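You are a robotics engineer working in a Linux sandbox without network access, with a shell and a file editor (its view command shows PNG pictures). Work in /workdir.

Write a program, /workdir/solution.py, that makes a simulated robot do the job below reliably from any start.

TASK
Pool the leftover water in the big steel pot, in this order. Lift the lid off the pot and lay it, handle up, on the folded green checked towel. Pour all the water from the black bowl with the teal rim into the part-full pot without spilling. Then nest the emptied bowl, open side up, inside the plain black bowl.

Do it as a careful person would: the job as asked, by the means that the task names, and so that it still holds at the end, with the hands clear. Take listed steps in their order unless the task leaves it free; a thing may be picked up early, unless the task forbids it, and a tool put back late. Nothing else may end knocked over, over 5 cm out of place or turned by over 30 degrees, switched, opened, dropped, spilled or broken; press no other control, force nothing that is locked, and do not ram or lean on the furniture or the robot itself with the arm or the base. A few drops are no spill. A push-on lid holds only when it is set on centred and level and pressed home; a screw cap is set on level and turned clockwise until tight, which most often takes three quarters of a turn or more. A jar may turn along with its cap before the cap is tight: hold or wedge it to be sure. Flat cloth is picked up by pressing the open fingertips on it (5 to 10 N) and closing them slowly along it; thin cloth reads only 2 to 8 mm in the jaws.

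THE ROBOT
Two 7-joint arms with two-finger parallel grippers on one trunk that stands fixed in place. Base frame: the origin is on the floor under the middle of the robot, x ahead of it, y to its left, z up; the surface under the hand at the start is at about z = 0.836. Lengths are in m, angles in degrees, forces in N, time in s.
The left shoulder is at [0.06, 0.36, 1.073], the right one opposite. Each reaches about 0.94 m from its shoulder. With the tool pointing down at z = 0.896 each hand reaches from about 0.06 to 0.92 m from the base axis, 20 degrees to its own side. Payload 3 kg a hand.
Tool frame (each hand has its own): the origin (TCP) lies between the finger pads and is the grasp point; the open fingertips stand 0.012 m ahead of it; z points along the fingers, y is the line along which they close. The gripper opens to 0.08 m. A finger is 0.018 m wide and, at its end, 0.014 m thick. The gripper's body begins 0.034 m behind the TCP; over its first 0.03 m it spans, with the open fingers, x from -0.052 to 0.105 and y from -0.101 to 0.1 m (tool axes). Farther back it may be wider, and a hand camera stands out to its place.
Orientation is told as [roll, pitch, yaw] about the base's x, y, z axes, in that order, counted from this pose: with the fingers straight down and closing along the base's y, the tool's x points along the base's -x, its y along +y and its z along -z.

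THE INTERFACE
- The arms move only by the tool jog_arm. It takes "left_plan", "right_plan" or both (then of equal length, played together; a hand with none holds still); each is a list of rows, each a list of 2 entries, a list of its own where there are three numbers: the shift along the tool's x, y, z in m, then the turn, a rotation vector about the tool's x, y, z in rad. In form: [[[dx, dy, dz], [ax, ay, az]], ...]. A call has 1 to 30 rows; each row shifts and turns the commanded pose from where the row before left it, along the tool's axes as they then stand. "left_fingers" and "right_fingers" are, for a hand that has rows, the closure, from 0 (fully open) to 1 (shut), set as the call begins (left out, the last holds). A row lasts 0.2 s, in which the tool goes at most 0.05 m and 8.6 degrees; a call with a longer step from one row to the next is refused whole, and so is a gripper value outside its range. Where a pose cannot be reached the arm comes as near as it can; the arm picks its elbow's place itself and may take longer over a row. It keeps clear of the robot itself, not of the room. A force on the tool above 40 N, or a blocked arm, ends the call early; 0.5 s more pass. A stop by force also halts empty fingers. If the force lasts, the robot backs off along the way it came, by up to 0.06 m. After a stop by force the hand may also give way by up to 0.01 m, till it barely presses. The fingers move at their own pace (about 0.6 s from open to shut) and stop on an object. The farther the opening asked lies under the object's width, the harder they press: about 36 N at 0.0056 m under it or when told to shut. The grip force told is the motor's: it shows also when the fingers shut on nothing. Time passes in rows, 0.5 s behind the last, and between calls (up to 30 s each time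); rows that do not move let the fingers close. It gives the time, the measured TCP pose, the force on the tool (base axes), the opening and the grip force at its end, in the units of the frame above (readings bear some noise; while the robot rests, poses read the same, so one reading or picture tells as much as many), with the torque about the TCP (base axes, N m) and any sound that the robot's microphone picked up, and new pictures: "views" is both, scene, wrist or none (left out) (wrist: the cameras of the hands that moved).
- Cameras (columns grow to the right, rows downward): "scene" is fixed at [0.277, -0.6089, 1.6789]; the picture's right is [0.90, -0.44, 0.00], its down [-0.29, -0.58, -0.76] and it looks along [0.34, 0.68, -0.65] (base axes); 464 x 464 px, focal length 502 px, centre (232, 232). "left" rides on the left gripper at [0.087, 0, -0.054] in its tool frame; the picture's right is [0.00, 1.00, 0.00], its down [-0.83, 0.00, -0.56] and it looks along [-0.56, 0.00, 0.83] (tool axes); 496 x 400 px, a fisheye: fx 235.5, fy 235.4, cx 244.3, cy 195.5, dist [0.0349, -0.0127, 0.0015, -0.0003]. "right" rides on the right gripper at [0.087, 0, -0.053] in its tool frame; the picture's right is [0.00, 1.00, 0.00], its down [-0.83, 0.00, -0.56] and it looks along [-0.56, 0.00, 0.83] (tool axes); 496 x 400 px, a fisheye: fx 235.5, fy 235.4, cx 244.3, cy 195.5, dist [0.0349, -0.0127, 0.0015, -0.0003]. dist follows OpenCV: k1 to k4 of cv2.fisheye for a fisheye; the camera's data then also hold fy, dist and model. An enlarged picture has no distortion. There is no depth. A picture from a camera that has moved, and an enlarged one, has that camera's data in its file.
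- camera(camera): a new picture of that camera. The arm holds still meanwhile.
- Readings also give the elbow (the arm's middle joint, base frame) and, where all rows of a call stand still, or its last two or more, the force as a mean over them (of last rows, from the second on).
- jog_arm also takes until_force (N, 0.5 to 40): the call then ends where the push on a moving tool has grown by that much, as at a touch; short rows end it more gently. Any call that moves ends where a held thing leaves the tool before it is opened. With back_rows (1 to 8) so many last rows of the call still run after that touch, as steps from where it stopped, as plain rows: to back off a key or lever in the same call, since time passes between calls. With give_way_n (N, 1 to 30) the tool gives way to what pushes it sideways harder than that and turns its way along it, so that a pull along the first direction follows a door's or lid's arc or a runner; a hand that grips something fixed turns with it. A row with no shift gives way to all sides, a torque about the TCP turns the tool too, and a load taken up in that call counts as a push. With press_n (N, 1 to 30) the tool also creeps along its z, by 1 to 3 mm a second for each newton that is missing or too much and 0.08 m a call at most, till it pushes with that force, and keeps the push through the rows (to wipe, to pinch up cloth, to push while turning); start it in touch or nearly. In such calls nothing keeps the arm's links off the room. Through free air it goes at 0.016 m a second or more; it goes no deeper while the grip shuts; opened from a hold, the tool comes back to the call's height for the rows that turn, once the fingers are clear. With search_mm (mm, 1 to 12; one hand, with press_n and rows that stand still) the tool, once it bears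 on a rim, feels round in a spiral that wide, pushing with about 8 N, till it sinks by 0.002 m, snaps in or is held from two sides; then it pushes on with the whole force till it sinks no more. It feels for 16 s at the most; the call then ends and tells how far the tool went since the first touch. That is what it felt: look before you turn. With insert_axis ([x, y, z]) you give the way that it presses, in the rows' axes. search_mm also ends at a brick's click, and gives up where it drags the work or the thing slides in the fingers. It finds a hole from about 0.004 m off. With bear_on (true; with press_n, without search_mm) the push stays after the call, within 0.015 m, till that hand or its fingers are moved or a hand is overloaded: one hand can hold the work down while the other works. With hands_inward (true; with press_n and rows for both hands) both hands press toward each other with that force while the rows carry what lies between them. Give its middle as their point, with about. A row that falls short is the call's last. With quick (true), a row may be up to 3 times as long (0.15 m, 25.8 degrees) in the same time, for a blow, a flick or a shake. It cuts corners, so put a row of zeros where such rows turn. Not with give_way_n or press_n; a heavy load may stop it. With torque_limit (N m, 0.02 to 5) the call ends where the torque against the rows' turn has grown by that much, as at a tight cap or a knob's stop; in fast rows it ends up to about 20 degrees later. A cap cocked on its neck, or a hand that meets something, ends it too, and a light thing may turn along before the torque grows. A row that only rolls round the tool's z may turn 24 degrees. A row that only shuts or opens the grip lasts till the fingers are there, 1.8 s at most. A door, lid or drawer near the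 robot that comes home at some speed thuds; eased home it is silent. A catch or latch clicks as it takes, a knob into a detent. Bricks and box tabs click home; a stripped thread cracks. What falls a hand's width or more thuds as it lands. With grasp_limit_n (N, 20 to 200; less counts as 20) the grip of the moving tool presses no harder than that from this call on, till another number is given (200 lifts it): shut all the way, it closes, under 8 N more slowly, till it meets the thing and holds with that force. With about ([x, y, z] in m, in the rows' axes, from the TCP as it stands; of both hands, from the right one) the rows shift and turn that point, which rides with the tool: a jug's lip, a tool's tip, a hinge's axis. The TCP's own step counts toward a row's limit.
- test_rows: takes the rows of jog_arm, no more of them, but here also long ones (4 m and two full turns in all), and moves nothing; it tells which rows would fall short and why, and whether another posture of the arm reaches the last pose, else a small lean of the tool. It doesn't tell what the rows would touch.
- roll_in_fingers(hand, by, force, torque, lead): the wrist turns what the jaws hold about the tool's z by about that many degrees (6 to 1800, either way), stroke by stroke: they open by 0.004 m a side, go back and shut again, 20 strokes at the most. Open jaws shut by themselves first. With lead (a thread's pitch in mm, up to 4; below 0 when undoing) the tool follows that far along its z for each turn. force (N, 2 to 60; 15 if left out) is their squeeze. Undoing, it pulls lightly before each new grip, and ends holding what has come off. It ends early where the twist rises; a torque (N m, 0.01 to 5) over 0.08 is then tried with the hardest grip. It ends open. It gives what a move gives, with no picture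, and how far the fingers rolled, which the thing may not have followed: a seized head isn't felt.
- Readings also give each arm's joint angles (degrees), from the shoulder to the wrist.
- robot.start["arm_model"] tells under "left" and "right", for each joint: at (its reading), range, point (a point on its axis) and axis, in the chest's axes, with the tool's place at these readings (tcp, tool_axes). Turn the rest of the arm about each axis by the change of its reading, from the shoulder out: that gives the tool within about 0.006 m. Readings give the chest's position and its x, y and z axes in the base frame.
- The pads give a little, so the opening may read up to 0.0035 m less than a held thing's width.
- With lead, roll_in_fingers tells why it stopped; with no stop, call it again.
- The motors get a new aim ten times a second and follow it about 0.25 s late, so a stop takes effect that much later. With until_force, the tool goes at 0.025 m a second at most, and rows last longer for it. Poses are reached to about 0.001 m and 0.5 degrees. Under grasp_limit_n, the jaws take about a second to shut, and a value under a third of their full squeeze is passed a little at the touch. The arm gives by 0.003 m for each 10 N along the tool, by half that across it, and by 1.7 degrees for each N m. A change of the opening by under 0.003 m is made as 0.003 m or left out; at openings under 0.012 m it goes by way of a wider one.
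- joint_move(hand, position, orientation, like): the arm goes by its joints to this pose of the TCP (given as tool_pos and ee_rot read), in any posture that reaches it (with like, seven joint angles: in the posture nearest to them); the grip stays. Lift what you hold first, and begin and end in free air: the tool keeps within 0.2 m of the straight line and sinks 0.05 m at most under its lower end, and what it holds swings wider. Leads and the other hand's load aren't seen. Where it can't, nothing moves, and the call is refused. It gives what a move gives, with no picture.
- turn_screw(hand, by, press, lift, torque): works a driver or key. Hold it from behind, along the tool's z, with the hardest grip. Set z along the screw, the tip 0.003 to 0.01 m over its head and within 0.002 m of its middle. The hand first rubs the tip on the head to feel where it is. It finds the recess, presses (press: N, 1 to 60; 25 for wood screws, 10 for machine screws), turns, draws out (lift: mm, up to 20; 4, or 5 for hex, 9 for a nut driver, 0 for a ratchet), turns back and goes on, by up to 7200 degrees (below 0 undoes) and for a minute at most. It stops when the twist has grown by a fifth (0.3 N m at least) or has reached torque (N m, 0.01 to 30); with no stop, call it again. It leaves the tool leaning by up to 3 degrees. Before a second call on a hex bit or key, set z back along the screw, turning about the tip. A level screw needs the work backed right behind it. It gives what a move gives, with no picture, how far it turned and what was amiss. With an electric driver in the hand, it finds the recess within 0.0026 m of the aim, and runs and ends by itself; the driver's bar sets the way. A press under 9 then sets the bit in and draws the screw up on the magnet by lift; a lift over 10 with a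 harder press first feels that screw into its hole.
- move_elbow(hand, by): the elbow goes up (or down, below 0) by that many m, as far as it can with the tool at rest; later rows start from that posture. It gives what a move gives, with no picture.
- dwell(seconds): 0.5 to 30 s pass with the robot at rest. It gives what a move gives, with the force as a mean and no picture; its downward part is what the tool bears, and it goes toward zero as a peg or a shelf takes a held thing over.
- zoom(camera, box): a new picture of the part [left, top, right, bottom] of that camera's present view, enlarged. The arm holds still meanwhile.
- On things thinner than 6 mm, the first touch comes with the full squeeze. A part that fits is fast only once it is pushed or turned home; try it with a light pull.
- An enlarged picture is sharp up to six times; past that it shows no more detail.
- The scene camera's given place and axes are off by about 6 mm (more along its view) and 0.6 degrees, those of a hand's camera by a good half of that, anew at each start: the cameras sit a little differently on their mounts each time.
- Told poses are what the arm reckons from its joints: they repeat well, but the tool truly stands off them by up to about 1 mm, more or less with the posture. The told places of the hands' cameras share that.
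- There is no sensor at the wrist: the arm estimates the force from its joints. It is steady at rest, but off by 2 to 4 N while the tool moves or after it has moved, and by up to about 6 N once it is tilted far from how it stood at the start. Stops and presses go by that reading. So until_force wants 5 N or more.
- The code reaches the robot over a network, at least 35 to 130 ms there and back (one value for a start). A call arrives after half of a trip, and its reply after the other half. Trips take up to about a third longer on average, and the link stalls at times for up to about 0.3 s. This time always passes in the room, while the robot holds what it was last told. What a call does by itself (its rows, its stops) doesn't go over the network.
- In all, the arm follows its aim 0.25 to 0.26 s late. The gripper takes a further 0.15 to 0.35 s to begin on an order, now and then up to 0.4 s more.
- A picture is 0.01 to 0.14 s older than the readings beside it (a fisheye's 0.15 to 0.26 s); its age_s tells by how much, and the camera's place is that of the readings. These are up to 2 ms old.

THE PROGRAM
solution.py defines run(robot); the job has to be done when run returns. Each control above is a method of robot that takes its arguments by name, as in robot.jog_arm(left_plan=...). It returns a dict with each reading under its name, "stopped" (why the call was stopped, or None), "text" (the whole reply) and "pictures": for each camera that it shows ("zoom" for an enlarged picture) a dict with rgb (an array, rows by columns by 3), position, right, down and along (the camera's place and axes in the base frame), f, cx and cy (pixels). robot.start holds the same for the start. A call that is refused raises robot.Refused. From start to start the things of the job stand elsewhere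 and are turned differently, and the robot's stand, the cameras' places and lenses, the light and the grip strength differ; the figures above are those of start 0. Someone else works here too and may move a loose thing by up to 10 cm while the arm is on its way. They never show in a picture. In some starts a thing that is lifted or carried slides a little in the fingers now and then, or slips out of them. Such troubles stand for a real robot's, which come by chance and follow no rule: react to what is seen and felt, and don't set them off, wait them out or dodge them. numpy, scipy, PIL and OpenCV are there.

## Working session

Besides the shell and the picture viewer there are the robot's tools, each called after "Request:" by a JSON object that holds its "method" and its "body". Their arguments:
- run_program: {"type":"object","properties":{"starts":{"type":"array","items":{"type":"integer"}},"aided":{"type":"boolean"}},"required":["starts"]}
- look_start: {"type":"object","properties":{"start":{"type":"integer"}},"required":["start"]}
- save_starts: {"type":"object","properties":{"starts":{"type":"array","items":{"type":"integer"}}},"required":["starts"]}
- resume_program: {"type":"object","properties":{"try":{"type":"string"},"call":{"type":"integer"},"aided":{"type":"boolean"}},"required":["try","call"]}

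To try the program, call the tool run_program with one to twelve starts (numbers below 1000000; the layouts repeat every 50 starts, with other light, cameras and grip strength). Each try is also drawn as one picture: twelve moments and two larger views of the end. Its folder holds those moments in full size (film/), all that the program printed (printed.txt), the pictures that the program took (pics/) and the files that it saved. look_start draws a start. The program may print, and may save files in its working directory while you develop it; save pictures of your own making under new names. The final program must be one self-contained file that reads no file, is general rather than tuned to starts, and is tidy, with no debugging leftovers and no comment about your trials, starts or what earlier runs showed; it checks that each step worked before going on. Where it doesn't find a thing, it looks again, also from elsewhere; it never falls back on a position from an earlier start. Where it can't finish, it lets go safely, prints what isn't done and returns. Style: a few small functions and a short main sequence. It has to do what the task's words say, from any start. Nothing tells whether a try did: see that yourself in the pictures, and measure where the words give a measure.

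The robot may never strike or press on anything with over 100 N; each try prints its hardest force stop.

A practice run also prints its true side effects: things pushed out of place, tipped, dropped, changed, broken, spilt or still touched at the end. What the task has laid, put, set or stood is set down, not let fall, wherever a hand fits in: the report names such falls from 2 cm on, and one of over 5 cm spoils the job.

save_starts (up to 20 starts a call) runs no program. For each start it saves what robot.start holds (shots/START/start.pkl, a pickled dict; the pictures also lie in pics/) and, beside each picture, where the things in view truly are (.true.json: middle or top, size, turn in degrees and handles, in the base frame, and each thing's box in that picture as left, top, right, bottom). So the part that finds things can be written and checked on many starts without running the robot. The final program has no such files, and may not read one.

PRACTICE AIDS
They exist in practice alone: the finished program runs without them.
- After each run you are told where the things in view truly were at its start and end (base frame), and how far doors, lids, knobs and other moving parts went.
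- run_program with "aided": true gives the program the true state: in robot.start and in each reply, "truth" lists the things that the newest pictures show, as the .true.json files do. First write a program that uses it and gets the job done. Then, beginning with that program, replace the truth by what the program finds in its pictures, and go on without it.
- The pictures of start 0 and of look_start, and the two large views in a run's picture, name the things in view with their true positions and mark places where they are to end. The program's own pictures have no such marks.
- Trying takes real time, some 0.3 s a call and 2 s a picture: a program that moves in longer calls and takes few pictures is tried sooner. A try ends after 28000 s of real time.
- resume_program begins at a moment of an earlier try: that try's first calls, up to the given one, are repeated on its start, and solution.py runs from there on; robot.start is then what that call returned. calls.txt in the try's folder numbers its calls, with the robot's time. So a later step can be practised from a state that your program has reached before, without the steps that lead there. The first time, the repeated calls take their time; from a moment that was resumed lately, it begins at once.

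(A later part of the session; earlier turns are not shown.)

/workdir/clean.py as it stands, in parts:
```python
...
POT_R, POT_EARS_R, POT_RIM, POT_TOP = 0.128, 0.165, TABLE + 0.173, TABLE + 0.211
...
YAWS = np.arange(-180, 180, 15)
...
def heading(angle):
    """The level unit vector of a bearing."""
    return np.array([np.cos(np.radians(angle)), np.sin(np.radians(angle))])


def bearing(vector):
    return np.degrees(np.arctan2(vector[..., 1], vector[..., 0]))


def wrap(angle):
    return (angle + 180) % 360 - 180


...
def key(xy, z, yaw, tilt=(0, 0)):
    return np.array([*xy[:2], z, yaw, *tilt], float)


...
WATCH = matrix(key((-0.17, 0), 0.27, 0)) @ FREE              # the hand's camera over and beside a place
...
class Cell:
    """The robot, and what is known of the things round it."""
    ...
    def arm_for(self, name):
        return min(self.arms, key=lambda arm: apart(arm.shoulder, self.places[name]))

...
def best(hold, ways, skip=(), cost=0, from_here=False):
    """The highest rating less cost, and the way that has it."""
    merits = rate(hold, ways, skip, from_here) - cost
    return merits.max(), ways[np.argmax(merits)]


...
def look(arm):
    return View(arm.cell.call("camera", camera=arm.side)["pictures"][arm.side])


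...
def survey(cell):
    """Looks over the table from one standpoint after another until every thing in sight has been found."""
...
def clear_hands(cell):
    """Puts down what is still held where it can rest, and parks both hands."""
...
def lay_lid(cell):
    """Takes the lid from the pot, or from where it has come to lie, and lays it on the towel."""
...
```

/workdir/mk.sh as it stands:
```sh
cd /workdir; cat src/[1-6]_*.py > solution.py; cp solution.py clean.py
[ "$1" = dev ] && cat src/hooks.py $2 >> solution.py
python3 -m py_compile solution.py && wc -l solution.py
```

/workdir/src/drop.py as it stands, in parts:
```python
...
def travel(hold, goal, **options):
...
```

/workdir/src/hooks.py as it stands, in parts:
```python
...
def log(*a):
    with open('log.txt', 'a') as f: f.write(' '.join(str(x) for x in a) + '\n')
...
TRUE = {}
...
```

```bash
cd /workdir && cat src/6_steps.py src/hooks.py src/drop.py src/drop_only.py
```

```text
# ---------------------------------------------------------------- handling

def shut(arm, grip):
    """Shuts the jaws, and notes the grip if they have met something."""
    set_jaws([arm], 0)
    if not arm.grips():
        raise Failed("the fingers shut on nothing")
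    arm.cell.hold[arm] = grip


def close_on(hold, pose):
    """Moves the open fingers round a thing at that key and grips it."""
    (arm, grip), = hold.items()
    move(backed(hold), [pose], speed=0.12)
    move(hold, [pose], speed=0.04, until_force=9)
    if not arm.is_at(matrix(pose) @ grip):
        raise Failed("the fingers met something on their way")
    shut(arm, grip)


def sight(hold, name, pose):
    """Looks at the thing that is about to be taken at that key, and gives the key where it is."""
    (arm, _), = hold.items()
    if find(arm.cell, name, look(arm)) > 0.03:
        raise Failed(f"the {name} has been moved")
    turn = 0 if name == "teal bowl" else wrap(2 * (arm.cell.handle - pose[3])) / 2
    return key(arm.cell.places[name], pose[2], pose[3] + turn, pose[4:])


def take(cell, hold, name, pose):
    """Comes down on a thing that is expected at that key, looking for it on the way, and grips it."""
    set_jaws(hold, 0.04)
    travel(backed(hold), key(pose, HIGH, pose[3]))
    cell.rest = sight(hold, name, pose)
    if name == "teal bowl":     # unlike the lid, it fits the picture from close by too
        move(backed(hold), [cell.rest], speed=0.12)
        cell.rest = sight(hold, name, cell.rest)
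    close_on(hold, cell.rest)
    if name != "pot":
        del cell.places[name]


def gauge(cell, view):
    """Gives the key of the bowl in the hand, having corrected the grip if enough of the rim shows to tell it."""
    (arm, grip), = cell.hold.items()
    pose, shown = rim_pose(view, arm.where(grip))
    if shown > 0.4:
        cell.hold[arm] = np.linalg.inv(matrix(pose)) @ arm.tool()
    return arm.where(cell.hold[arm])


def lower(hold, pose):
    """Brings what is held down to that key, or until it is borne."""
    move(hold, [raised(pose, 0.025)], speed=0.12)
    move(hold, [raised(pose, -0.005)], speed=0.02, until_force=6)


def release(hold, width, by=0.06):
    """Opens the jaws and draws the fingers straight back."""
    set_jaws(hold, width)
    for arm, grip in list(hold.items()):
        del arm.cell.hold[arm]
        move(backed({arm: grip}, by), [arm.where(grip)], speed=0.05)


def rise(arm):
    """Takes an empty hand straight up until it is higher than the pot."""
    here = arm.where()
    if here[2] < HIGH:
        move({arm: FREE}, [key(here, HIGH + 0.03, here[3], here[4:])])


def clear_hands(cell):
    """Puts down what is still held where it can rest, and parks both hands."""
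    hold = cell.hold = {arm: grip for arm, grip in cell.hold.items() if arm.grips()}
    if hold:
        arm, grip = next(iter(hold.items()))
        here = arm.where(grip)
        if apart(here, cell.rest) > 0.02:
            top = max(here[2], HIGH + cell.rest[2] - TABLE)
            move(hold, [key(here, top, here[3]), key(cell.rest, top, cell.rest[3])], speed=0.07, spin=15)
        lower(hold, cell.rest)
        release(hold, 0.03)
    for arm in cell.arms:
        rise(arm)
        park(arm)


# ---------------------------------------------------------------- the job

def lay_lid(cell):
    """Takes the lid from the pot, or from where it has come to lie, and lays it on the towel."""
    name = "lid" if "lid" in cell.places else "pot"
    hold, taken, laid = plan_lid(cell, name)
    (arm, _), = hold.items()
    park(cell.other(arm))
    take(cell, hold, name, taken)
    move(hold, [key(cell.rest, HIGH, cell.rest[3])], speed=0.05)
    travel(hold, key(laid, HIGH, laid[3]), speed=0.14)
    cell.rest = laid
    lower(hold, laid)
    release(hold, 0.04)
    cell.places["lid"] = laid[:2]
    rise(arm)
    view, meant = look(arm), apart(laid, cell.places["towel"])
    find(cell, "lid", view)
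    notice(cell, "towel", [view])     # it only shows if the lid is off its middle
    if apart(cell.places["lid"], cell.places["towel"]) > meant + 0.03:
        raise Failed("the lid does not lie amid the towel")


def take_in_both_hands(cell, main):
    """Grips the teal bowl, first sliding it to where both hands have room if need be; gives the way to the pot."""
    teal, helper = cell.places["teal bowl"], cell.other(main)
    both, way = plan_carry(cell, main)
    hold, helping = {main: both[main]}, {helper: both[helper]}
    slides = [np.vstack([column(teal, HIGH, RIM, yaw), between(key(teal, RIM, yaw), way[0], 6)]) for yaw in YAWS]
    start = best(hold, slides, ["teal bowl"], np.abs(wrap(YAWS - way[0, 3])) / 200)[1][3]
    park(helper)
    take(cell, hold, "teal bowl", start)
    if apart(start, way[0]) > 0.01 or start[3] != way[0, 3]:
        move(hold, [raised(cell.rest, 0.003), raised(way[0], 0.003), way[0]], speed=0.06, spin=20)
        cell.rest = way[0]
    set_jaws(helping, 0.04)
    travel(backed(helping), raised(cell.rest, 0.04))
    close_on(helping, cell.rest)
    return way


def pour_water(cell):
    """Carries the teal bowl level in both hands to over the pot, where one hand empties it."""
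    main = cell.arm_for("black bowl")
    helper = cell.other(main)
    way = take_in_both_hands(cell, main)
    move(cell.hold, [key(cell.rest, BOWL_HIGH, cell.rest[3])], speed=0.06)
    move(cell.hold, [way[-1]], speed=0.07, spin=15)
    release({helper: cell.hold[helper]}, 0.03, 0.08)
    if not notice(cell, "pot", [look(helper)]):
        find(cell, "pot", look_from({helper: WATCH}, cell.places["pot"], POT_RIM))
    park(helper)
    gauge(cell, look(main))
    pours = pour_ways(cell.places["pot"])
    pour = pours[np.argmax(rate_pours(cell.hold, pours) - apart(pours[:, 0], way[-1]))]
    travel(cell.hold, pour[0], speed=0.05, spin=15)
    move(cell.hold, pour[1:], spin=24)
    cell.call("dwell", seconds=2)     # on its side, the flared bowl can keep no water
    move(cell.hold, pour[-2::-1])
    if np.hypot(*gauge(cell, look(main))[4:]) > 15:
        raise Failed("the bowl has turned in the fingers and may not be empty")


def take_emptied(cell, arm):
    """Takes the teal bowl up from the table in one hand."""
    lifts = [column(cell.places["teal bowl"], RIM, BOWL_HIGH, yaw) for yaw in YAWS]
    holds = [{arm: astride(POURING, flip)} for flip in (-90, 90)]
    _, lift, hold = max(((*best(hold, lifts, ["teal bowl"]), hold) for hold in holds), key=lambda plan: plan[0])
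    take(cell, hold, "teal bowl", lift[0])
    move(hold, [key(cell.rest, BOWL_HIGH, cell.rest[3])], speed=0.06)


def hover_over_black(cell, arm):
    """Brings the held bowl to just over the black one, looking from high and from low; gives its yaw."""
    for _ in range(3):
        yaw = plan_nest(cell, cell.hold)
        travel(cell.hold, key(cell.places["black bowl"], BOWL_HIGH, yaw))
        find(cell, "black bowl", look(arm))
        black = cell.places["black bowl"]
        move(cell.hold, [key(black, BOWL_HIGH, yaw), key(black, RIM + 0.11, yaw)], speed=0.12)
        view = look(arm)
        gauge(cell, view)
        view.colours[:] = view.colours.mean(-1, keepdims=True)     # so that the teal rim in front does not count
        if notice(cell, "black bowl", [view]) and apart(cell.places["black bowl"], black) < 0.02:
            break
    cell.places["black bowl"] = black
    return yaw


def set_in(cell, arm):
    """Sets the held bowl into the black one.

    The outer finger is in the way, so the bowl is first put in on a slant, then taken by its very rim and seated.
    """
    yaw = hover_over_black(cell, arm)
    black, hold = cell.places["black bowl"], dict(cell.hold)
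    cell.rest = key(black - 0.003 * heading(yaw), RIM + 0.024, yaw, NEST_TILT)
    lower(hold, cell.rest)
    release(hold, 0.012, 0.01)
    shut(arm, rigid([0, 0, 0.016]) @ hold[arm])
    slanted = gauge(cell, look(arm))
    move(cell.hold, [raised(slanted, 0.01), key(black, RIM + 0.028, yaw)], speed=0.03)
    move(cell.hold, [key(black, RIM + 0.008, yaw)], speed=0.015, until_force=6)
    release(cell.hold, 0.012)
    rise(arm)


def nest_bowl(cell):
    """Nests the teal bowl in the black one, and sees from above that it sits there level."""
    arm = cell.arm_for("black bowl")
    if not cell.hold and apart(cell.places["teal bowl"], cell.places["black bowl"]) > BOWL_R:
        take_emptied(cell, arm)
    if cell.hold:
        set_in(cell, arm)
    nested = key(cell.places["black bowl"], RIM + 0.01, 0)
    pose, shown = rim_pose(look_from({arm: WATCH}, nested, RIM), nested)
    if shown < 0.6 or apart(pose, nested) > 0.025 or np.hypot(*pose[4:]) > 12:
        raise Failed("the bowl does not sit level in the black one")


def persist(cell, step):
    """Does a step; if it fails, frees the hands, looks round afresh and tries again."""
    for attempt in range(7):
        try:
            if attempt:
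                clear_hands(cell)
                survey(cell)
            return step(cell)
        except Failed as trouble:
            print(f"Setback: {trouble}")
    raise Failed("it failed at every attempt")


def withdraw(cell):
    """Leaves the hands empty and out of the way."""
    for _ in range(3):
        try:
            return clear_hands(cell)
        except Failed as trouble:
            print(f"The hands are not clear yet: {trouble}")


def run(robot):
    cell = Cell(robot)
    steps = {"lay the lid on the towel": lay_lid, "pour the water into the pot": pour_water,
             "nest the bowl in the black one": nest_bowl}
    try:
        survey(cell)
        for name, step in list(steps.items()):
            persist(cell, step)
            del steps[name]
    except Failed as trouble:
        print(f"Not done: {'; '.join(steps)} ({trouble})")
    withdraw(cell)


# ================= dev hooks
import time as _time
_t0 = _time.time()
def log(*a):
    with open('log.txt', 'a') as f: f.write(' '.join(str(x) for x in a) + '\n')
np.set_printoptions(precision=3, suppress=True, linewidth=200)
TRUE = {}
def _absorb(truth):
    bowls = []
    for o in truth or []:
        n = o['name']
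        if n == 'black bowl': TRUE['blacktop'] = np.array(o['top'])
    for o in truth or []:
        n = o['name']
        if 'centre' not in o: continue
        if n == 'pot lid': TRUE['lid'] = o
        elif n == 'stock pot': TRUE['pot'] = o
        elif n == 'folded tea towel': TRUE['towel'] = o
        elif n == 'plastic bowl':
            isb = 'blacktop' in TRUE and np.linalg.norm(np.array(o['centre'][:2]) - TRUE['blacktop'][:2]) < 0.02 and o['centre'][2] < 0.8735
            TRUE['black bowl' if isb else 'teal bowl'] = o
def _txt(n):
    o = TRUE.get(n)
    return f"{n.split()[0]} {o['centre']} t{o['tilt']}" if o else ''
_call = Cell.call
def call(self, name, **a):
    r = _call(self, name, **a); self.n = getattr(self, 'n', 0) + 1
    if self.n == 1: _absorb(self.robot.start.get('truth'))
    _absorb(r.get('truth'))
    notes = [l[:150] for l in r['text'].split('\n') if 'sound' in l or 'short' in l]
    if (r['stopped'] and 'as much as was asked' not in r['stopped']) or notes: log('   !', self.n, name, (r['stopped'] or '')[:150], notes)
    return r
Cell.call = call
def _state(arm):
    r = arm.cell.readings; h = arm.side
    return f"{h[0]} p{np.array(r[h+'_tool_pos'])} F{r[h+'_force']} w{r[h+'_width']} q{np.round(r[h+'_joint angles']).astype(int).tolist()}"
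_locate = locate
_fits = []
def locate(*a, **k):
    r = _locate(*a, **k); _fits.append(r); return r
_notice = notice
def notice(cell, name, views, *a, **k):
    del _fits[:]; ok = _notice(cell, name, views, *a, **k)
    o = TRUE.get('lid' if name == 'pot' and 'lid' not in cell.places else name)
    b = max(_fits, key=lambda f: f[0]); e = np.round(1000 * (b[1] - o['centre'][:2])) if o else ''
    log('  see', cell.n, name, bool(ok), np.round([f[0] for f in _fits], 2), b[1], 'err', e, 'handle %.0f/%s' % (cell.handle, o and o['yaw']) if name in ('pot', 'lid') else '')
    return ok
_rim = rim_pose
def rim_pose(view, guess):
    r = _rim(view, guess); log('  rim', r[0], '%.2f' % r[1], 'off', (r[0] - guess) * [1000, 1000, 1000, 0, 1, 1] // 1, _txt('teal bowl'), _txt('black bowl')); return r
def _wrap(name, show):
    f = globals()[name]
    def g(*a, **k):
        t = _time.time()
        try: r = f(*a, **k)
        except Failed as e:
            log('FAILED in', name, e); raise
        show(r, _time.time() - t, *a, **k); return r
    g.__name__ = name; globals()[name] = g
def _hs(tag):
    def show(r, t, hold, *a, **k):
        for arm in hold: log(tag, arm.cell.n, _state(arm))
    return show
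for _n in ('close_on', 'lower', 'release'): _wrap(_n, _hs(_n))
_wrap('plan_lid', lambda r, t, *a: log('plan_lid', [x.side for x in r[0]], as_key(list(r[0].values())[0] @ FREE)[4:], r[1], r[2], '%.1fs' % t))
_wrap('plan_carry', lambda r, t, *a: log('plan_carry %.2f' % rate(r[0], [r[1]], ['teal bowl'])[0], [round(g[1, 0]) for g in r[0].values()], r[1][0], r[1][-1], '%.1fs' % t))
_wrap('plan_nest', lambda r, t, *a: log('plan_nest', r))
_wrap('survey', lambda r, t, cell: log('survey', cell.n, 'wall %.0f %.3f' % (bearing(cell.wall[0]), cell.wall[1] - cell.wall[0] @ cell.places['pot']), '%.0fs' % t))
for _n in ('lay_lid', 'pour_water', 'nest_bowl'):
    _wrap(_n, lambda r, t, cell, n=_n: log('DONE', n, cell.n, 'clock', cell.readings['clock'], '%.0fs' % t, *map(_txt, ('lid', 'towel', 'teal bowl', 'black bowl'))))
_best = best
def best(hold, ways, skip=(), cost=0, from_here=False):
    r = _best(hold, ways, skip, cost, from_here)
    if from_here and len(r[1]) > 1 and r[0] < 0.3: log('  poor travel %.2f' % r[0], r[1][0], r[1][len(r[1]) // 2], r[1][-1])
    return r
_rng = np.random.default_rng()
_travel = travel
_dropped = []
def travel(hold, goal, **options):
    (arm, grip), = hold.items()
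    if options.get('speed') == 0.14 and not _dropped:
        here = arm.where(grip); d = _rng.uniform(*DROP); _dropped.append(d)
        way = between(here, goal, 101); k = min(int(100 * d / apart(here, goal)), 90)
        move(hold, [way[k]], speed=0.14)
        tracks = {arm: matrix(way[k:k + 9]) @ grip}
        glide(tracks, speed=0.1, closure=0.75); set_jaws([arm], 0)
        r = arm.cell.call('dwell', seconds=1); arm.cell.call('camera', camera='scene')
        log('DROP %.3f' % d, TRUE['lid']['centre'], 'tilt', TRUE['lid']['tilt'], 'yaw', TRUE['lid']['yaw'], 'pot', TRUE['pot']['centre'])
        print('DROP %.3f' % d, 'tilt', TRUE['lid']['tilt'])
        raise Failed('dropped')
    return _travel(hold, goal, **options)
DROP = (0.04, 0.27)
import json
def run(robot):
    cell = Cell(robot); survey(cell)
    try: lay_lid(cell)
    except Failed:
        clear_hands(cell); n = cell.n; survey(cell)
        json.dump({'lid': TRUE['lid'], 'pot': TRUE['pot'], 'places': {k: list(v) for k, v in cell.places.items()}}, open('lid.json', 'w'))
```

```bash
cd /workdir && cat dev/common.py dev/mont.py dev/sub.py && ls runs/040_start0 runs/040_start0/pics && cat runs/040_start0/lid.json && for i in 0 1 2 3 4 5 6 7 8 9 10 11; do grep DROP runs/040_start$i/log.txt; done; ls runs/037_start40 runs/037_start40/pics; cat runs/037_start40/log.txt | head -40
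```

```text
import json,pickle,numpy as np
def load(s): return pickle.load(open(f'/workdir/shots/{s}/start.pkl','rb'))
def truth(s):
    L=[]
    for c in ('scene','left','right'):
        L+=json.load(open(f'/workdir/shots/{s}/pics/000_{c}.true.json'))['things']
    T={}
    for t in L:
        if t['name']=='black bowl': T['black']=np.array(t['top'])
    for t in L:
        n=t['name']
        if n=='pot lid': T['lid']=np.array(t['centre']);T['lid_yaw']=t['yaw']
        if n=='stock pot': T['pot']=np.array(t['centre']);T['pot_yaw']=t['yaw']
        if n=='folded tea towel': T['towel']=np.array(t['centre']);T['towel_yaw']=t['yaw']
        if n=='plastic bowl' and np.linalg.norm(np.array(t['centre'][:2])-T['black'][:2])>0.02: T['teal']=np.array(t['centre'])
    return T
import cv2
from PIL import Image
def project(p,P):
    d=np.asarray(P,float)-p['position']
    x,y,z=d@np.asarray(p['right']),d@np.asarray(p['down']),d@np.asarray(p['along'])
    if p.get('model')=='fisheye':
        r=np.hypot(x,y)+1e-12; t=np.arctan2(r,z); k=p['dist']
        td=t*(1+k[0]*t**2+k[1]*t**4+k[2]*t**6+k[3]*t**8)
        return np.stack([p['cx']+p['f']*td*x/r,p['cy']+p['fy']*td*y/r],-1)
    return np.stack([p['cx']+p['f']*x/z,p['cy']+p['f']*y/z],-1)
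def topview(p,z,x0,x1,y0,y1,res=0.002):
    xs=np.arange(x1,x0,-res); ys=np.arange(y1,y0,-res)
    X,Y=np.meshgrid(xs,ys,indexing='ij')
    uv=project(p,np.stack([X,Y,X*0+z],-1)).astype(np.float32)
    return cv2.remap(p['rgb'],uv[...,0],uv[...,1],cv2.INTER_LINEAR)
def pic(path):
    path=path[:-4] if path.endswith('.png') else path
    j=json.load(open(path+'.json')); j=j.get('camera',j) if isinstance(j.get('camera'),dict) else j
    j['rgb']=np.array(Image.open(path+'.png').convert('RGB')); return j
def ray(p,uv):
    uv=np.asarray(uv,float); x=(uv[...,0]-p['cx'])/p['f']; y=(uv[...,1]-p['cy'])/p.get('fy',p['f'])
    if p.get('model')=='fisheye':
        td=np.hypot(x,y)+1e-12; t=td.copy(); k=p['dist']
        for _ in range(8): t=td/(1+k[0]*t**2+k[1]*t**4+k[2]*t**6+k[3]*t**8)
        x,y,z=x/td*np.sin(t),y/td*np.sin(t),np.cos(t)
    else: z=np.ones_like(x)
    return x[...,None]*np.array(p['right'])+y[...,None]*np.array(p['down'])+z[...,None]*np.array(p['along'])
def onplane(p,uv,z):
    d=ray(p,uv); o=np.array(p['position']); return o+d*((z-o[2])/d[...,2:3])
import sys,numpy as np,cv2
from PIL import Image
def mont(files,out,cols=3,size=None,labels=None):
    ims=[np.array(Image.open(f).convert('RGB')) if isinstance(f,str) else f.copy() for f in files]
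    if size: ims=[cv2.resize(i,(size,int(size*i.shape[0]/i.shape[1])),interpolation=cv2.INTER_AREA) for i in ims]
    H=max(i.shape[0] for i in ims);W=max(i.shape[1] for i in ims)
    o=[]
    for k,i in enumerate(ims):
        c=np.zeros((H,W,3),np.uint8);c[:i.shape[0],:i.shape[1]]=i
        l=labels[k] if labels else (files[k].split('/')[-1][:-4] if isinstance(files[k],str) else str(k))
        cv2.putText(c,l,(3,14),0,0.45,(255,255,0),1);o.append(c)
    while len(o)%cols:o.append(o[0]*0)
    Image.fromarray(np.vstack([np.hstack(o[i:i+cols]) for i in range(0,len(o),cols)])).save(out)
if __name__=='__main__':
    mont(sys.argv[3:],'/workdir/dev/t.png',int(sys.argv[1]),int(sys.argv[2]) or None)
def sub(p,a,b):
    p=p if p.startswith('/') else '/workdir/src/'+p
    s=open(p).read(); assert s.count(a)==1,(p,s.count(a),a); open(p,'w').write(s.replace(a,b))
def cut(p,a,b,new):
    p=p if p.startswith('/') else '/workdir/src/'+p
    s=open(p).read(); i=s.index(a); j=s.index(b,i) if b else len(s); open(p,'w').write(s[:i]+new+s[j:])
runs/040_start0:
calls.txt
film
film.png
lid.json
log.txt
pics
printed.txt
solution.py

runs/040_start0/pics:
000_left.json
000_left.png
000_right.json
000_right.png
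000_scene.json
000_scene.png
001_left.json
001_left.png
002_right.json
002_right.png
006_left.json
006_left.png
009_left.json
009_left.png
015_left.json
015_left.png
026_scene.json
026_scene.png
030_left.json
030_left.png
031_right.json
031_right.png
034_left.json
034_left.png
037_left.json
037_left.png
{"lid": {"name": "pot lid", "centre": [0.593, 0.141, 0.966], "size": [0.264, 0.26, 0.034], "yaw": 34.0, "tilt": 89, "foot_top_z": [0.781, 1.151], "handles": [[0.586, 0.151, 0.967]]}, "pot": {"name": "stock pot", "centre": [0.612, -0.068, 0.942], "size": [0.326, 0.256, 0.211], "yaw": -82.0, "tilt": 0, "foot_top_z": [0.836, 1.047], "handles": [[0.59, 0.086, 1.04], [0.634, -0.223, 1.04]]}, "places": {"pot": [0.6065294878453107, -0.058803947167542864], "towel": [0.603936796413074, 0.27805103789383706], "teal bowl": [0.36053947202167463, 0.285505202065668], "black bowl": [0.48802000136476026, 0.5292812650091345]}}DROP 0.198 [0.593, 0.141, 0.966] tilt 89 yaw 34.0 pot [0.612, -0.068, 0.942]
DROP 0.216 [0.616, 0.062, 0.966] tilt 55 yaw -26.0 pot [0.562, -0.168, 0.942]
DROP 0.170 [0.602, 0.07, 0.966] tilt 82 yaw -21.0 pot [0.562, -0.118, 0.942]
DROP 0.253 [0.621, 0.208, 0.87] tilt 0 yaw 6.0 pot [0.562, -0.068, 0.942]
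DROP 0.220 [0.614, 0.084, 0.963] tilt 68 yaw -45.0 pot [0.562, -0.118, 0.942]
DROP 0.080 [0.571, -0.154, 1.039] tilt 18 yaw -130.0 pot [0.562, -0.218, 0.942]
DROP 0.113 [0.64, 0.04, 1.05] tilt 12 yaw -85.0 pot [0.612, -0.068, 0.942]
DROP 0.072 [0.562, -0.008, 1.037] tilt 16 yaw -113.0 pot [0.562, -0.068, 0.942]
DROP 0.173 [0.595, 0.068, 0.967] tilt 85 yaw -15.0 pot [0.562, -0.118, 0.942]
DROP 0.245 [0.602, 0.189, 0.853] tilt 0 yaw -43.0 pot [0.562, -0.068, 0.942]
DROP 0.195 [0.614, 0.128, 0.963] tilt 72 yaw -53.0 pot [0.562, -0.068, 0.942]
DROP 0.069 [0.641, -0.214, 1.039] tilt 16 yaw 178.0 pot [0.597, -0.269, 0.942]
runs/037_start40:
calls.txt
film
film.png
pics
printed.txt
solution.py

runs/037_start40/pics:
000_left.json
000_left.png
000_right.json
000_right.png
000_scene.json
000_scene.png
001_left.json
001_left.png
002_right.json
002_right.png
006_left.json
006_left.png
008_left.json
008_left.png
014_left.json
014_left.png
025_left.json
025_left.png
026_right.json
026_right.png
029_left.json
029_left.png
032_left.json
032_left.png
037_left.json
037_left.png
047_left.json
047_left.png
048_right.json
048_right.png
051_left.json
051_left.png
054_left.json
054_left.png
059_left.json
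059_left.png
068_left.json
068_left.png
069_right.json
069_right.png
072_left.json
072_left.png
075_left.json
075_left.png
080_left.json
080_left.png
088_left.json
088_left.png
089_right.json
089_right.png
093_left.json
093_left.png
095_left.json
095_left.png
100_left.json
100_left.png
108_left.json
108_left.png
109_right.json
109_right.png
113_left.json
113_left.png
115_left.json
115_left.png
120_left.json
120_left.png
128_left.json
128_left.png
129_right.json
129_right.png
132_left.json
132_left.png
134_left.json
134_left.png
139_left.json
139_left.pngcat: runs/037_start40/log.txt: No such file or directory
```

```bash
cd /workdir && python3 dev/mont.py 4 400 runs/040_start0/pics/026_scene.png runs/040_start0/pics/030_left.png runs/040_start0/pics/034_left.png runs/040_start0/pics/037_left.png runs/040_start1/pics/*_scene.png $(ls runs/040_start1/pics/*left.png | tail -2) runs/040_start5/pics/0[1-9]*_scene.png $(ls runs/040_start5/pics/*left.png | tail -3)
```

```text
(no output)
```

View /workdir/dev/t.png

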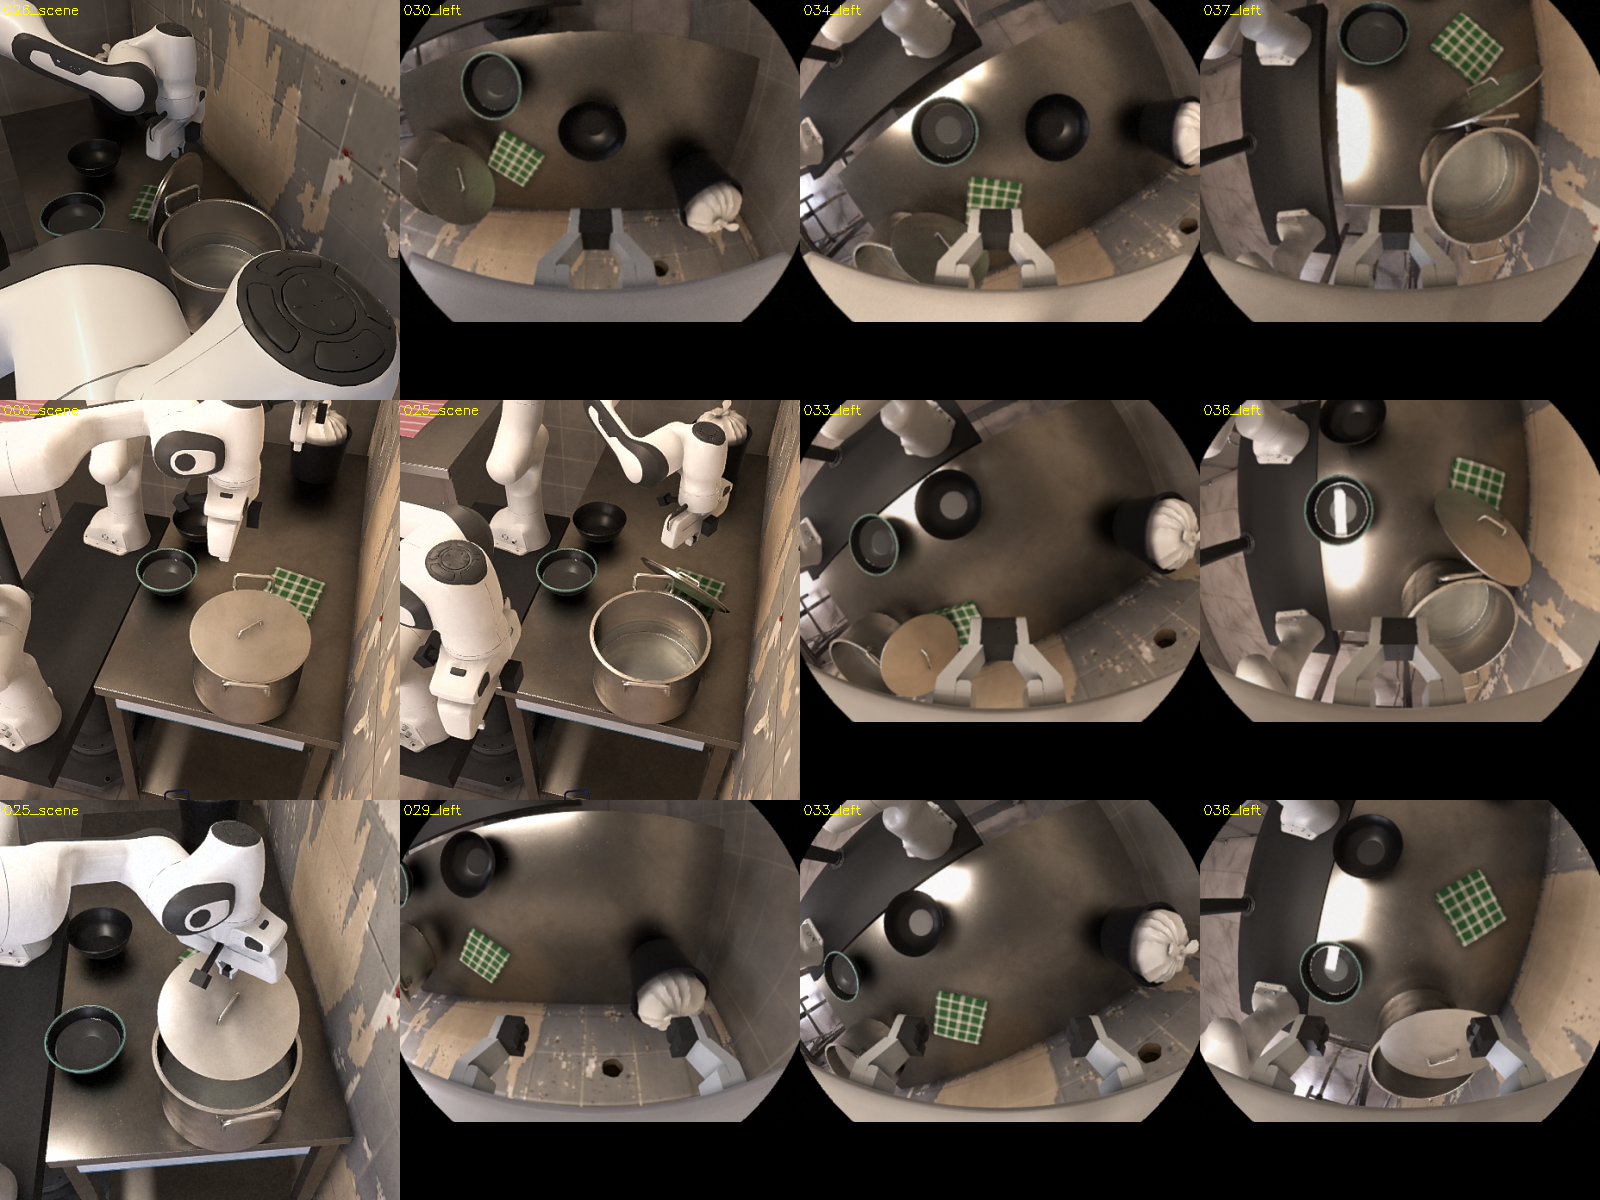

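```bash
cd /workdir && cat > src/drop_only.py <<'EOF'
import json, pickle
def run(robot):
    cell = Cell(robot); survey(cell)
    before = {k: v.copy() for k, v in cell.places.items()}
    try: lay_lid(cell)
    except Failed:
        clear_hands(cell); survey(cell)
        pot, towel = before['pot'], before['towel']
        toward = bearing(pot - towel); arm = cell.arm_for('towel'); place = pot - 0.12 * heading(toward)
        pics = []
        for turn in (60, 0, -60):
            hold = {arm: WATCH}
            m, way = best(hold, [[key(place, POT_RIM, yaw)] for yaw in YAWS], cost=np.abs(wrap(YAWS - toward - turn)) / 100, from_here=True)
            travel(hold, way[0]); pics.append(look(arm).camera); log('side', turn, '%.2f' % m, wrap(way[0][3] - toward))
        pickle.dump({'lid': TRUE['lid'], 'pot': TRUE['pot'], 'places': cell.places, 'before': before, 'wall': cell.wall, 'pics': pics, 'readings': {k: v for k, v in cell.readings.items() if k != 'pictures'}}, open('lid.pkl', 'wb'))
EOF
sed -i 's/^DROP = .*/DROP = (0.03, 0.24)/' src/drop.py && bash mk.sh dev "src/drop.py src/drop_only.py"
```

```text
1060 solution.py
```

Request:
{"method": "run_program", "body": {"starts": [12,13,14,15,16,17,18,19,20,21,22,23], "aided": true}}

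```text
start 12: the program ran to its end; ended at 106 s after 35 calls; force stops 0; side effects: pot lid was let fall 4 cm into its place; picture: runs/041_start12/film.png
truly, at the start (base frame, m): pot lid middle [0.612, -0.168, 1.026], turned -130.0 degrees; folded tea towel middle [0.748, 0.292, 0.844], turned 0.0 degrees; plastic bowl middle [0.347, 0.068, 0.869], turned 94.0 degrees; stock pot middle [0.612, -0.168, 0.942], turned -82.0 degrees; black bowl top [0.368, 0.312, 0.84], turned -105.0 degrees
truly, at the end (base frame, m): pot lid middle [0.636, -0.059, 1.05], turned -97.0 degrees; folded tea towel middle [0.748, 0.292, 0.844], turned 0.0 degrees; plastic bowl middle [0.347, 0.068, 0.869], turned 94.0 degrees; stock pot middle [0.612, -0.168, 0.942], turned -82.0 degrees; black bowl top [0.368, 0.312, 0.84], turned -105.0 degrees
DROP 0.108 tilt 12

start 13: the program ran to its end; ended at 107 s after 35 calls; force stops 0; side effects: none; picture: runs/041_start13/film.png
truly, at the start (base frame, m): pot lid middle [0.612, -0.168, 1.026], turned -130.0 degrees; folded tea towel middle [0.715, 0.357, 0.844], turned -22.0 degrees; plastic bowl middle [0.32, -0.015, 0.869], turned -88.0 degrees; stock pot middle [0.612, -0.168, 0.942], turned -82.0 degrees; black bowl top [0.325, 0.385, 0.84], turned -80.0 degrees
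truly, at the end (base frame, m): pot lid middle [0.676, 0.013, 0.965], turned -63.0 degrees; folded tea towel middle [0.715, 0.357, 0.844], turned -22.0 degrees; plastic bowl middle [0.32, -0.015, 0.869], turned -88.0 degrees; stock pot middle [0.612, -0.168, 0.942], turned -82.0 degrees; black bowl top [0.325, 0.385, 0.84], turned -80.0 degrees
DROP 0.171 tilt 72

start 14: the program ran to its end; ended at 125 s after 37 calls; force stops 0; side effects: stock pot lid was dropped, not set down; pot lid was let fall 5 cm into its place; picture: runs/041_start14/film.png
truly, at the start (base frame, m): pot lid middle [0.562, -0.168, 1.026], turned -130.0 degrees; folded tea towel middle [0.658, 0.391, 0.844], turned 61.0 degrees; plastic bowl middle [0.287, 0.12, 0.869], turned -157.0 degrees; stock pot middle [0.562, -0.168, 0.942], turned -82.0 degrees; black bowl top [0.357, 0.363, 0.84], turned 49.0 degrees
truly, at the end (base frame, m): pot lid middle [0.566, -0.13, 1.034], turned -125.0 degrees; folded tea towel middle [0.658, 0.391, 0.844], turned 61.0 degrees; plastic bowl middle [0.287, 0.12, 0.869], turned -157.0 degrees; stock pot middle [0.562, -0.168, 0.942], turned -82.0 degrees; black bowl top [0.357, 0.363, 0.84], turned 49.0 degrees
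DROP 0.035 tilt 15

start 15: the program ran to its end; ended at 128 s after 37 calls; force stops 0; side effects: stock pot lid was dropped, not set down; pot lid was let fall 6 cm into its place; picture: runs/041_start15/film.png
truly, at the start (base frame, m): pot lid middle [0.562, -0.118, 1.026], turned -130.0 degrees; folded tea towel middle [0.543, 0.445, 0.844], turned -17.0 degrees; plastic bowl middle [0.405, 0.195, 0.869], turned -130.0 degrees; stock pot middle [0.562, -0.118, 0.942], turned -82.0 degrees; black bowl top [0.315, 0.5, 0.84], turned 12.0 degrees
truly, at the end (base frame, m): pot lid middle [0.557, -0.079, 1.034], turned -124.0 degrees; folded tea towel middle [0.543, 0.445, 0.844], turned -17.0 degrees; plastic bowl middle [0.405, 0.195, 0.869], turned -130.0 degrees; stock pot middle [0.562, -0.118, 0.942], turned -82.0 degrees; black bowl top [0.315, 0.5, 0.84], turned 12.0 degrees
DROP 0.032 tilt 14

start 16: the program ran to its end; ended at 104 s after 35 calls; force stops 0; side effects: stock pot lid was dropped, not set down; pot lid was let fall 12 cm into its place; picture: runs/041_start16/film.png
truly, at the start (base frame, m): pot lid middle [0.562, -0.068, 1.026], turned -130.0 degrees; folded tea towel middle [0.7, 0.377, 0.844], turned -38.0 degrees; plastic bowl middle [0.365, 0.258, 0.869], turned -159.0 degrees; stock pot middle [0.562, -0.068, 0.942], turned -82.0 degrees; black bowl top [0.345, 0.596, 0.84], turned -40.0 degrees; plastic bowl middle [0.345, 0.596, 0.869], turned -40.0 degrees
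truly, at the end (base frame, m): pot lid middle [0.594, 0.138, 0.963], turned -33.0 degrees; folded tea towel middle [0.7, 0.377, 0.844], turned -38.0 degrees; plastic bowl middle [0.365, 0.258, 0.869], turned -159.0 degrees; stock pot middle [0.562, -0.068, 0.942], turned -82.0 degrees; black bowl top [0.345, 0.596, 0.84], turned -40.0 degrees
DROP 0.210 tilt 71

start 17: the program ran to its end; ended at 158 s after 41 calls; force stops 0; side effects: stock pot lid was dropped, not set down; pot lid was let fall 6 cm into its place; picture: runs/041_start17/film.png
truly, at the start (base frame, m): pot lid middle [0.612, -0.118, 1.026], turned -130.0 degrees; folded tea towel middle [0.615, 0.312, 0.844], turned -64.0 degrees; plastic bowl middle [0.357, -0.065, 0.869], turned -82.0 degrees; stock pot middle [0.612, -0.118, 0.942], turned -82.0 degrees; black bowl top [0.33, 0.467, 0.84], turned 108.0 degrees
truly, at the end (base frame, m): pot lid middle [0.611, -0.056, 1.037], turned -110.0 degrees; folded tea towel middle [0.615, 0.312, 0.844], turned -64.0 degrees; plastic bowl middle [0.357, -0.065, 0.869], turned -82.0 degrees; stock pot middle [0.612, -0.118, 0.942], turned -82.0 degrees; black bowl top [0.33, 0.467, 0.84], turned 108.0 degrees
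DROP 0.061 tilt 16

start 18: the program ran to its end; ended at 105 s after 35 calls; force stops 0; side effects: pot lid was let fall 4 cm into its place; picture: runs/041_start18/film.png
truly, at the start (base frame, m): pot lid middle [0.562, -0.068, 1.026], turned -130.0 degrees; folded tea towel middle [0.674, 0.349, 0.844], turned 84.0 degrees; plastic bowl middle [0.291, 0.081, 0.869], turned 13.0 degrees; stock pot middle [0.562, -0.068, 0.942], turned -82.0 degrees; black bowl top [0.412, 0.318, 0.84], turned -35.0 degrees
truly, at the end (base frame, m): pot lid middle [0.596, 0.059, 1.053], turned -90.0 degrees; folded tea towel middle [0.674, 0.349, 0.844], turned 84.0 degrees; plastic bowl middle [0.291, 0.081, 0.869], turned 13.0 degrees; stock pot middle [0.562, -0.068, 0.942], turned -82.0 degrees; black bowl top [0.412, 0.318, 0.84], turned -35.0 degrees
DROP 0.121 tilt 13

start 19: the program ran to its end; ended at 169 s after 41 calls; force stops 0; side effects: stock pot lid was dropped, not set down; pot lid was let fall 5 cm into its place; picture: runs/041_start19/film.png
truly, at the start (base frame, m): pot lid middle [0.562, -0.168, 1.026], turned -130.0 degrees; folded tea towel middle [0.599, 0.137, 0.844], turned 103.0 degrees; plastic bowl middle [0.299, 0.134, 0.869], turned 4.0 degrees; stock pot middle [0.562, -0.168, 0.942], turned -82.0 degrees; black bowl top [0.444, 0.402, 0.84], turned -111.0 degrees
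truly, at the end (base frame, m): pot lid middle [0.562, -0.12, 1.035], turned -108.0 degrees; folded tea towel middle [0.599, 0.137, 0.844], turned 103.0 degrees; plastic bowl middle [0.299, 0.134, 0.869], turned 4.0 degrees; stock pot middle [0.562, -0.168, 0.942], turned -82.0 degrees; black bowl top [0.444, 0.402, 0.84], turned -111.0 degrees
DROP 0.050 tilt 15

start 20: the program ran to its end; ended at 105 s after 35 calls; force stops 0; side effects: stock pot lid was dropped, not set down; pot lid was let fall 9 cm into its place; picture: runs/041_start20/film.png
truly, at the start (base frame, m): pot lid middle [0.562, -0.168, 1.026], turned -130.0 degrees; folded tea towel middle [0.664, 0.388, 0.844], turned -13.0 degrees; plastic bowl middle [0.341, 0.196, 0.869], turned -77.0 degrees; stock pot middle [0.562, -0.168, 0.942], turned -82.0 degrees; black bowl top [0.357, 0.468, 0.84], turned 41.0 degrees
truly, at the end (base frame, m): pot lid middle [0.586, 0.026, 0.966], turned -26.0 degrees; folded tea towel middle [0.664, 0.388, 0.844], turned -13.0 degrees; plastic bowl middle [0.341, 0.196, 0.869], turned -77.0 degrees; stock pot middle [0.562, -0.168, 0.942], turned -82.0 degrees; black bowl top [0.357, 0.468, 0.84], turned 41.0 degrees
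DROP 0.182 tilt 80

start 21: the program ran to its end; ended at 127 s after 37 calls; force stops 0; side effects: stock pot lid was dropped, not set down; pot lid was let fall 6 cm into its place; picture: runs/041_start21/film.png
truly, at the start (base frame, m): pot lid middle [0.562, -0.118, 1.026], turned -130.0 degrees; folded tea towel middle [0.688, 0.407, 0.844], turned 43.0 degrees; plastic bowl middle [0.32, 0.08, 0.869], turned -90.0 degrees; stock pot middle [0.562, -0.118, 0.942], turned -82.0 degrees; black bowl top [0.375, 0.467, 0.84], turned -158.0 degrees
truly, at the end (base frame, m): pot lid middle [0.568, -0.08, 1.035], turned -121.0 degrees; folded tea towel middle [0.688, 0.407, 0.844], turned 43.0 degrees; plastic bowl middle [0.32, 0.08, 0.869], turned -90.0 degrees; stock pot middle [0.562, -0.118, 0.942], turned -82.0 degrees; black bowl top [0.375, 0.467, 0.84], turned -158.0 degrees
DROP 0.040 tilt 15

start 22: the program ran to its end; ended at 111 s after 35 calls; force stops 0; side effects: pot lid was let fall 5 cm into its place; picture: runs/041_start22/film.png
truly, at the start (base frame, m): pot lid middle [0.562, -0.218, 1.026], turned -130.0 degrees; folded tea towel middle [0.525, 0.184, 0.844], turned -22.0 degrees; plastic bowl middle [0.287, 0.068, 0.869], turned -99.0 degrees; stock pot middle [0.562, -0.218, 0.942], turned -82.0 degrees; black bowl top [0.324, 0.285, 0.84], turned 91.0 degrees
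truly, at the end (base frame, m): pot lid middle [0.549, -0.13, 1.042], turned -126.0 degrees; folded tea towel middle [0.525, 0.184, 0.844], turned -22.0 degrees; plastic bowl middle [0.287, 0.068, 0.869], turned -99.0 degrees; stock pot middle [0.562, -0.218, 0.942], turned -82.0 degrees; black bowl top [0.324, 0.285, 0.84], turned 91.0 degrees
DROP 0.090 tilt 17

start 23: the program ran to its end; ended at 126 s after 37 calls; force stops 0; side effects: pot lid was let fall 4 cm into its place; picture: runs/041_start23/film.png
truly, at the start (base frame, m): pot lid middle [0.562, -0.118, 1.026], turned -130.0 degrees; folded tea towel middle [0.571, 0.448, 0.844], turned 93.0 degrees; plastic bowl middle [0.3, 0.124, 0.869], turned -170.0 degrees; stock pot middle [0.562, -0.118, 0.942], turned -82.0 degrees; black bowl top [0.292, 0.545, 0.84], turned -22.0 degrees
truly, at the end (base frame, m): pot lid middle [0.564, -0.064, 1.037], turned -118.0 degrees; folded tea towel middle [0.571, 0.448, 0.844], turned 93.0 degrees; plastic bowl middle [0.3, 0.124, 0.869], turned -170.0 degrees; stock pot middle [0.562, -0.118, 0.942], turned -82.0 degrees; black bowl top [0.292, 0.545, 0.84], turned -22.0 degrees
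DROP 0.048 tilt 16
```

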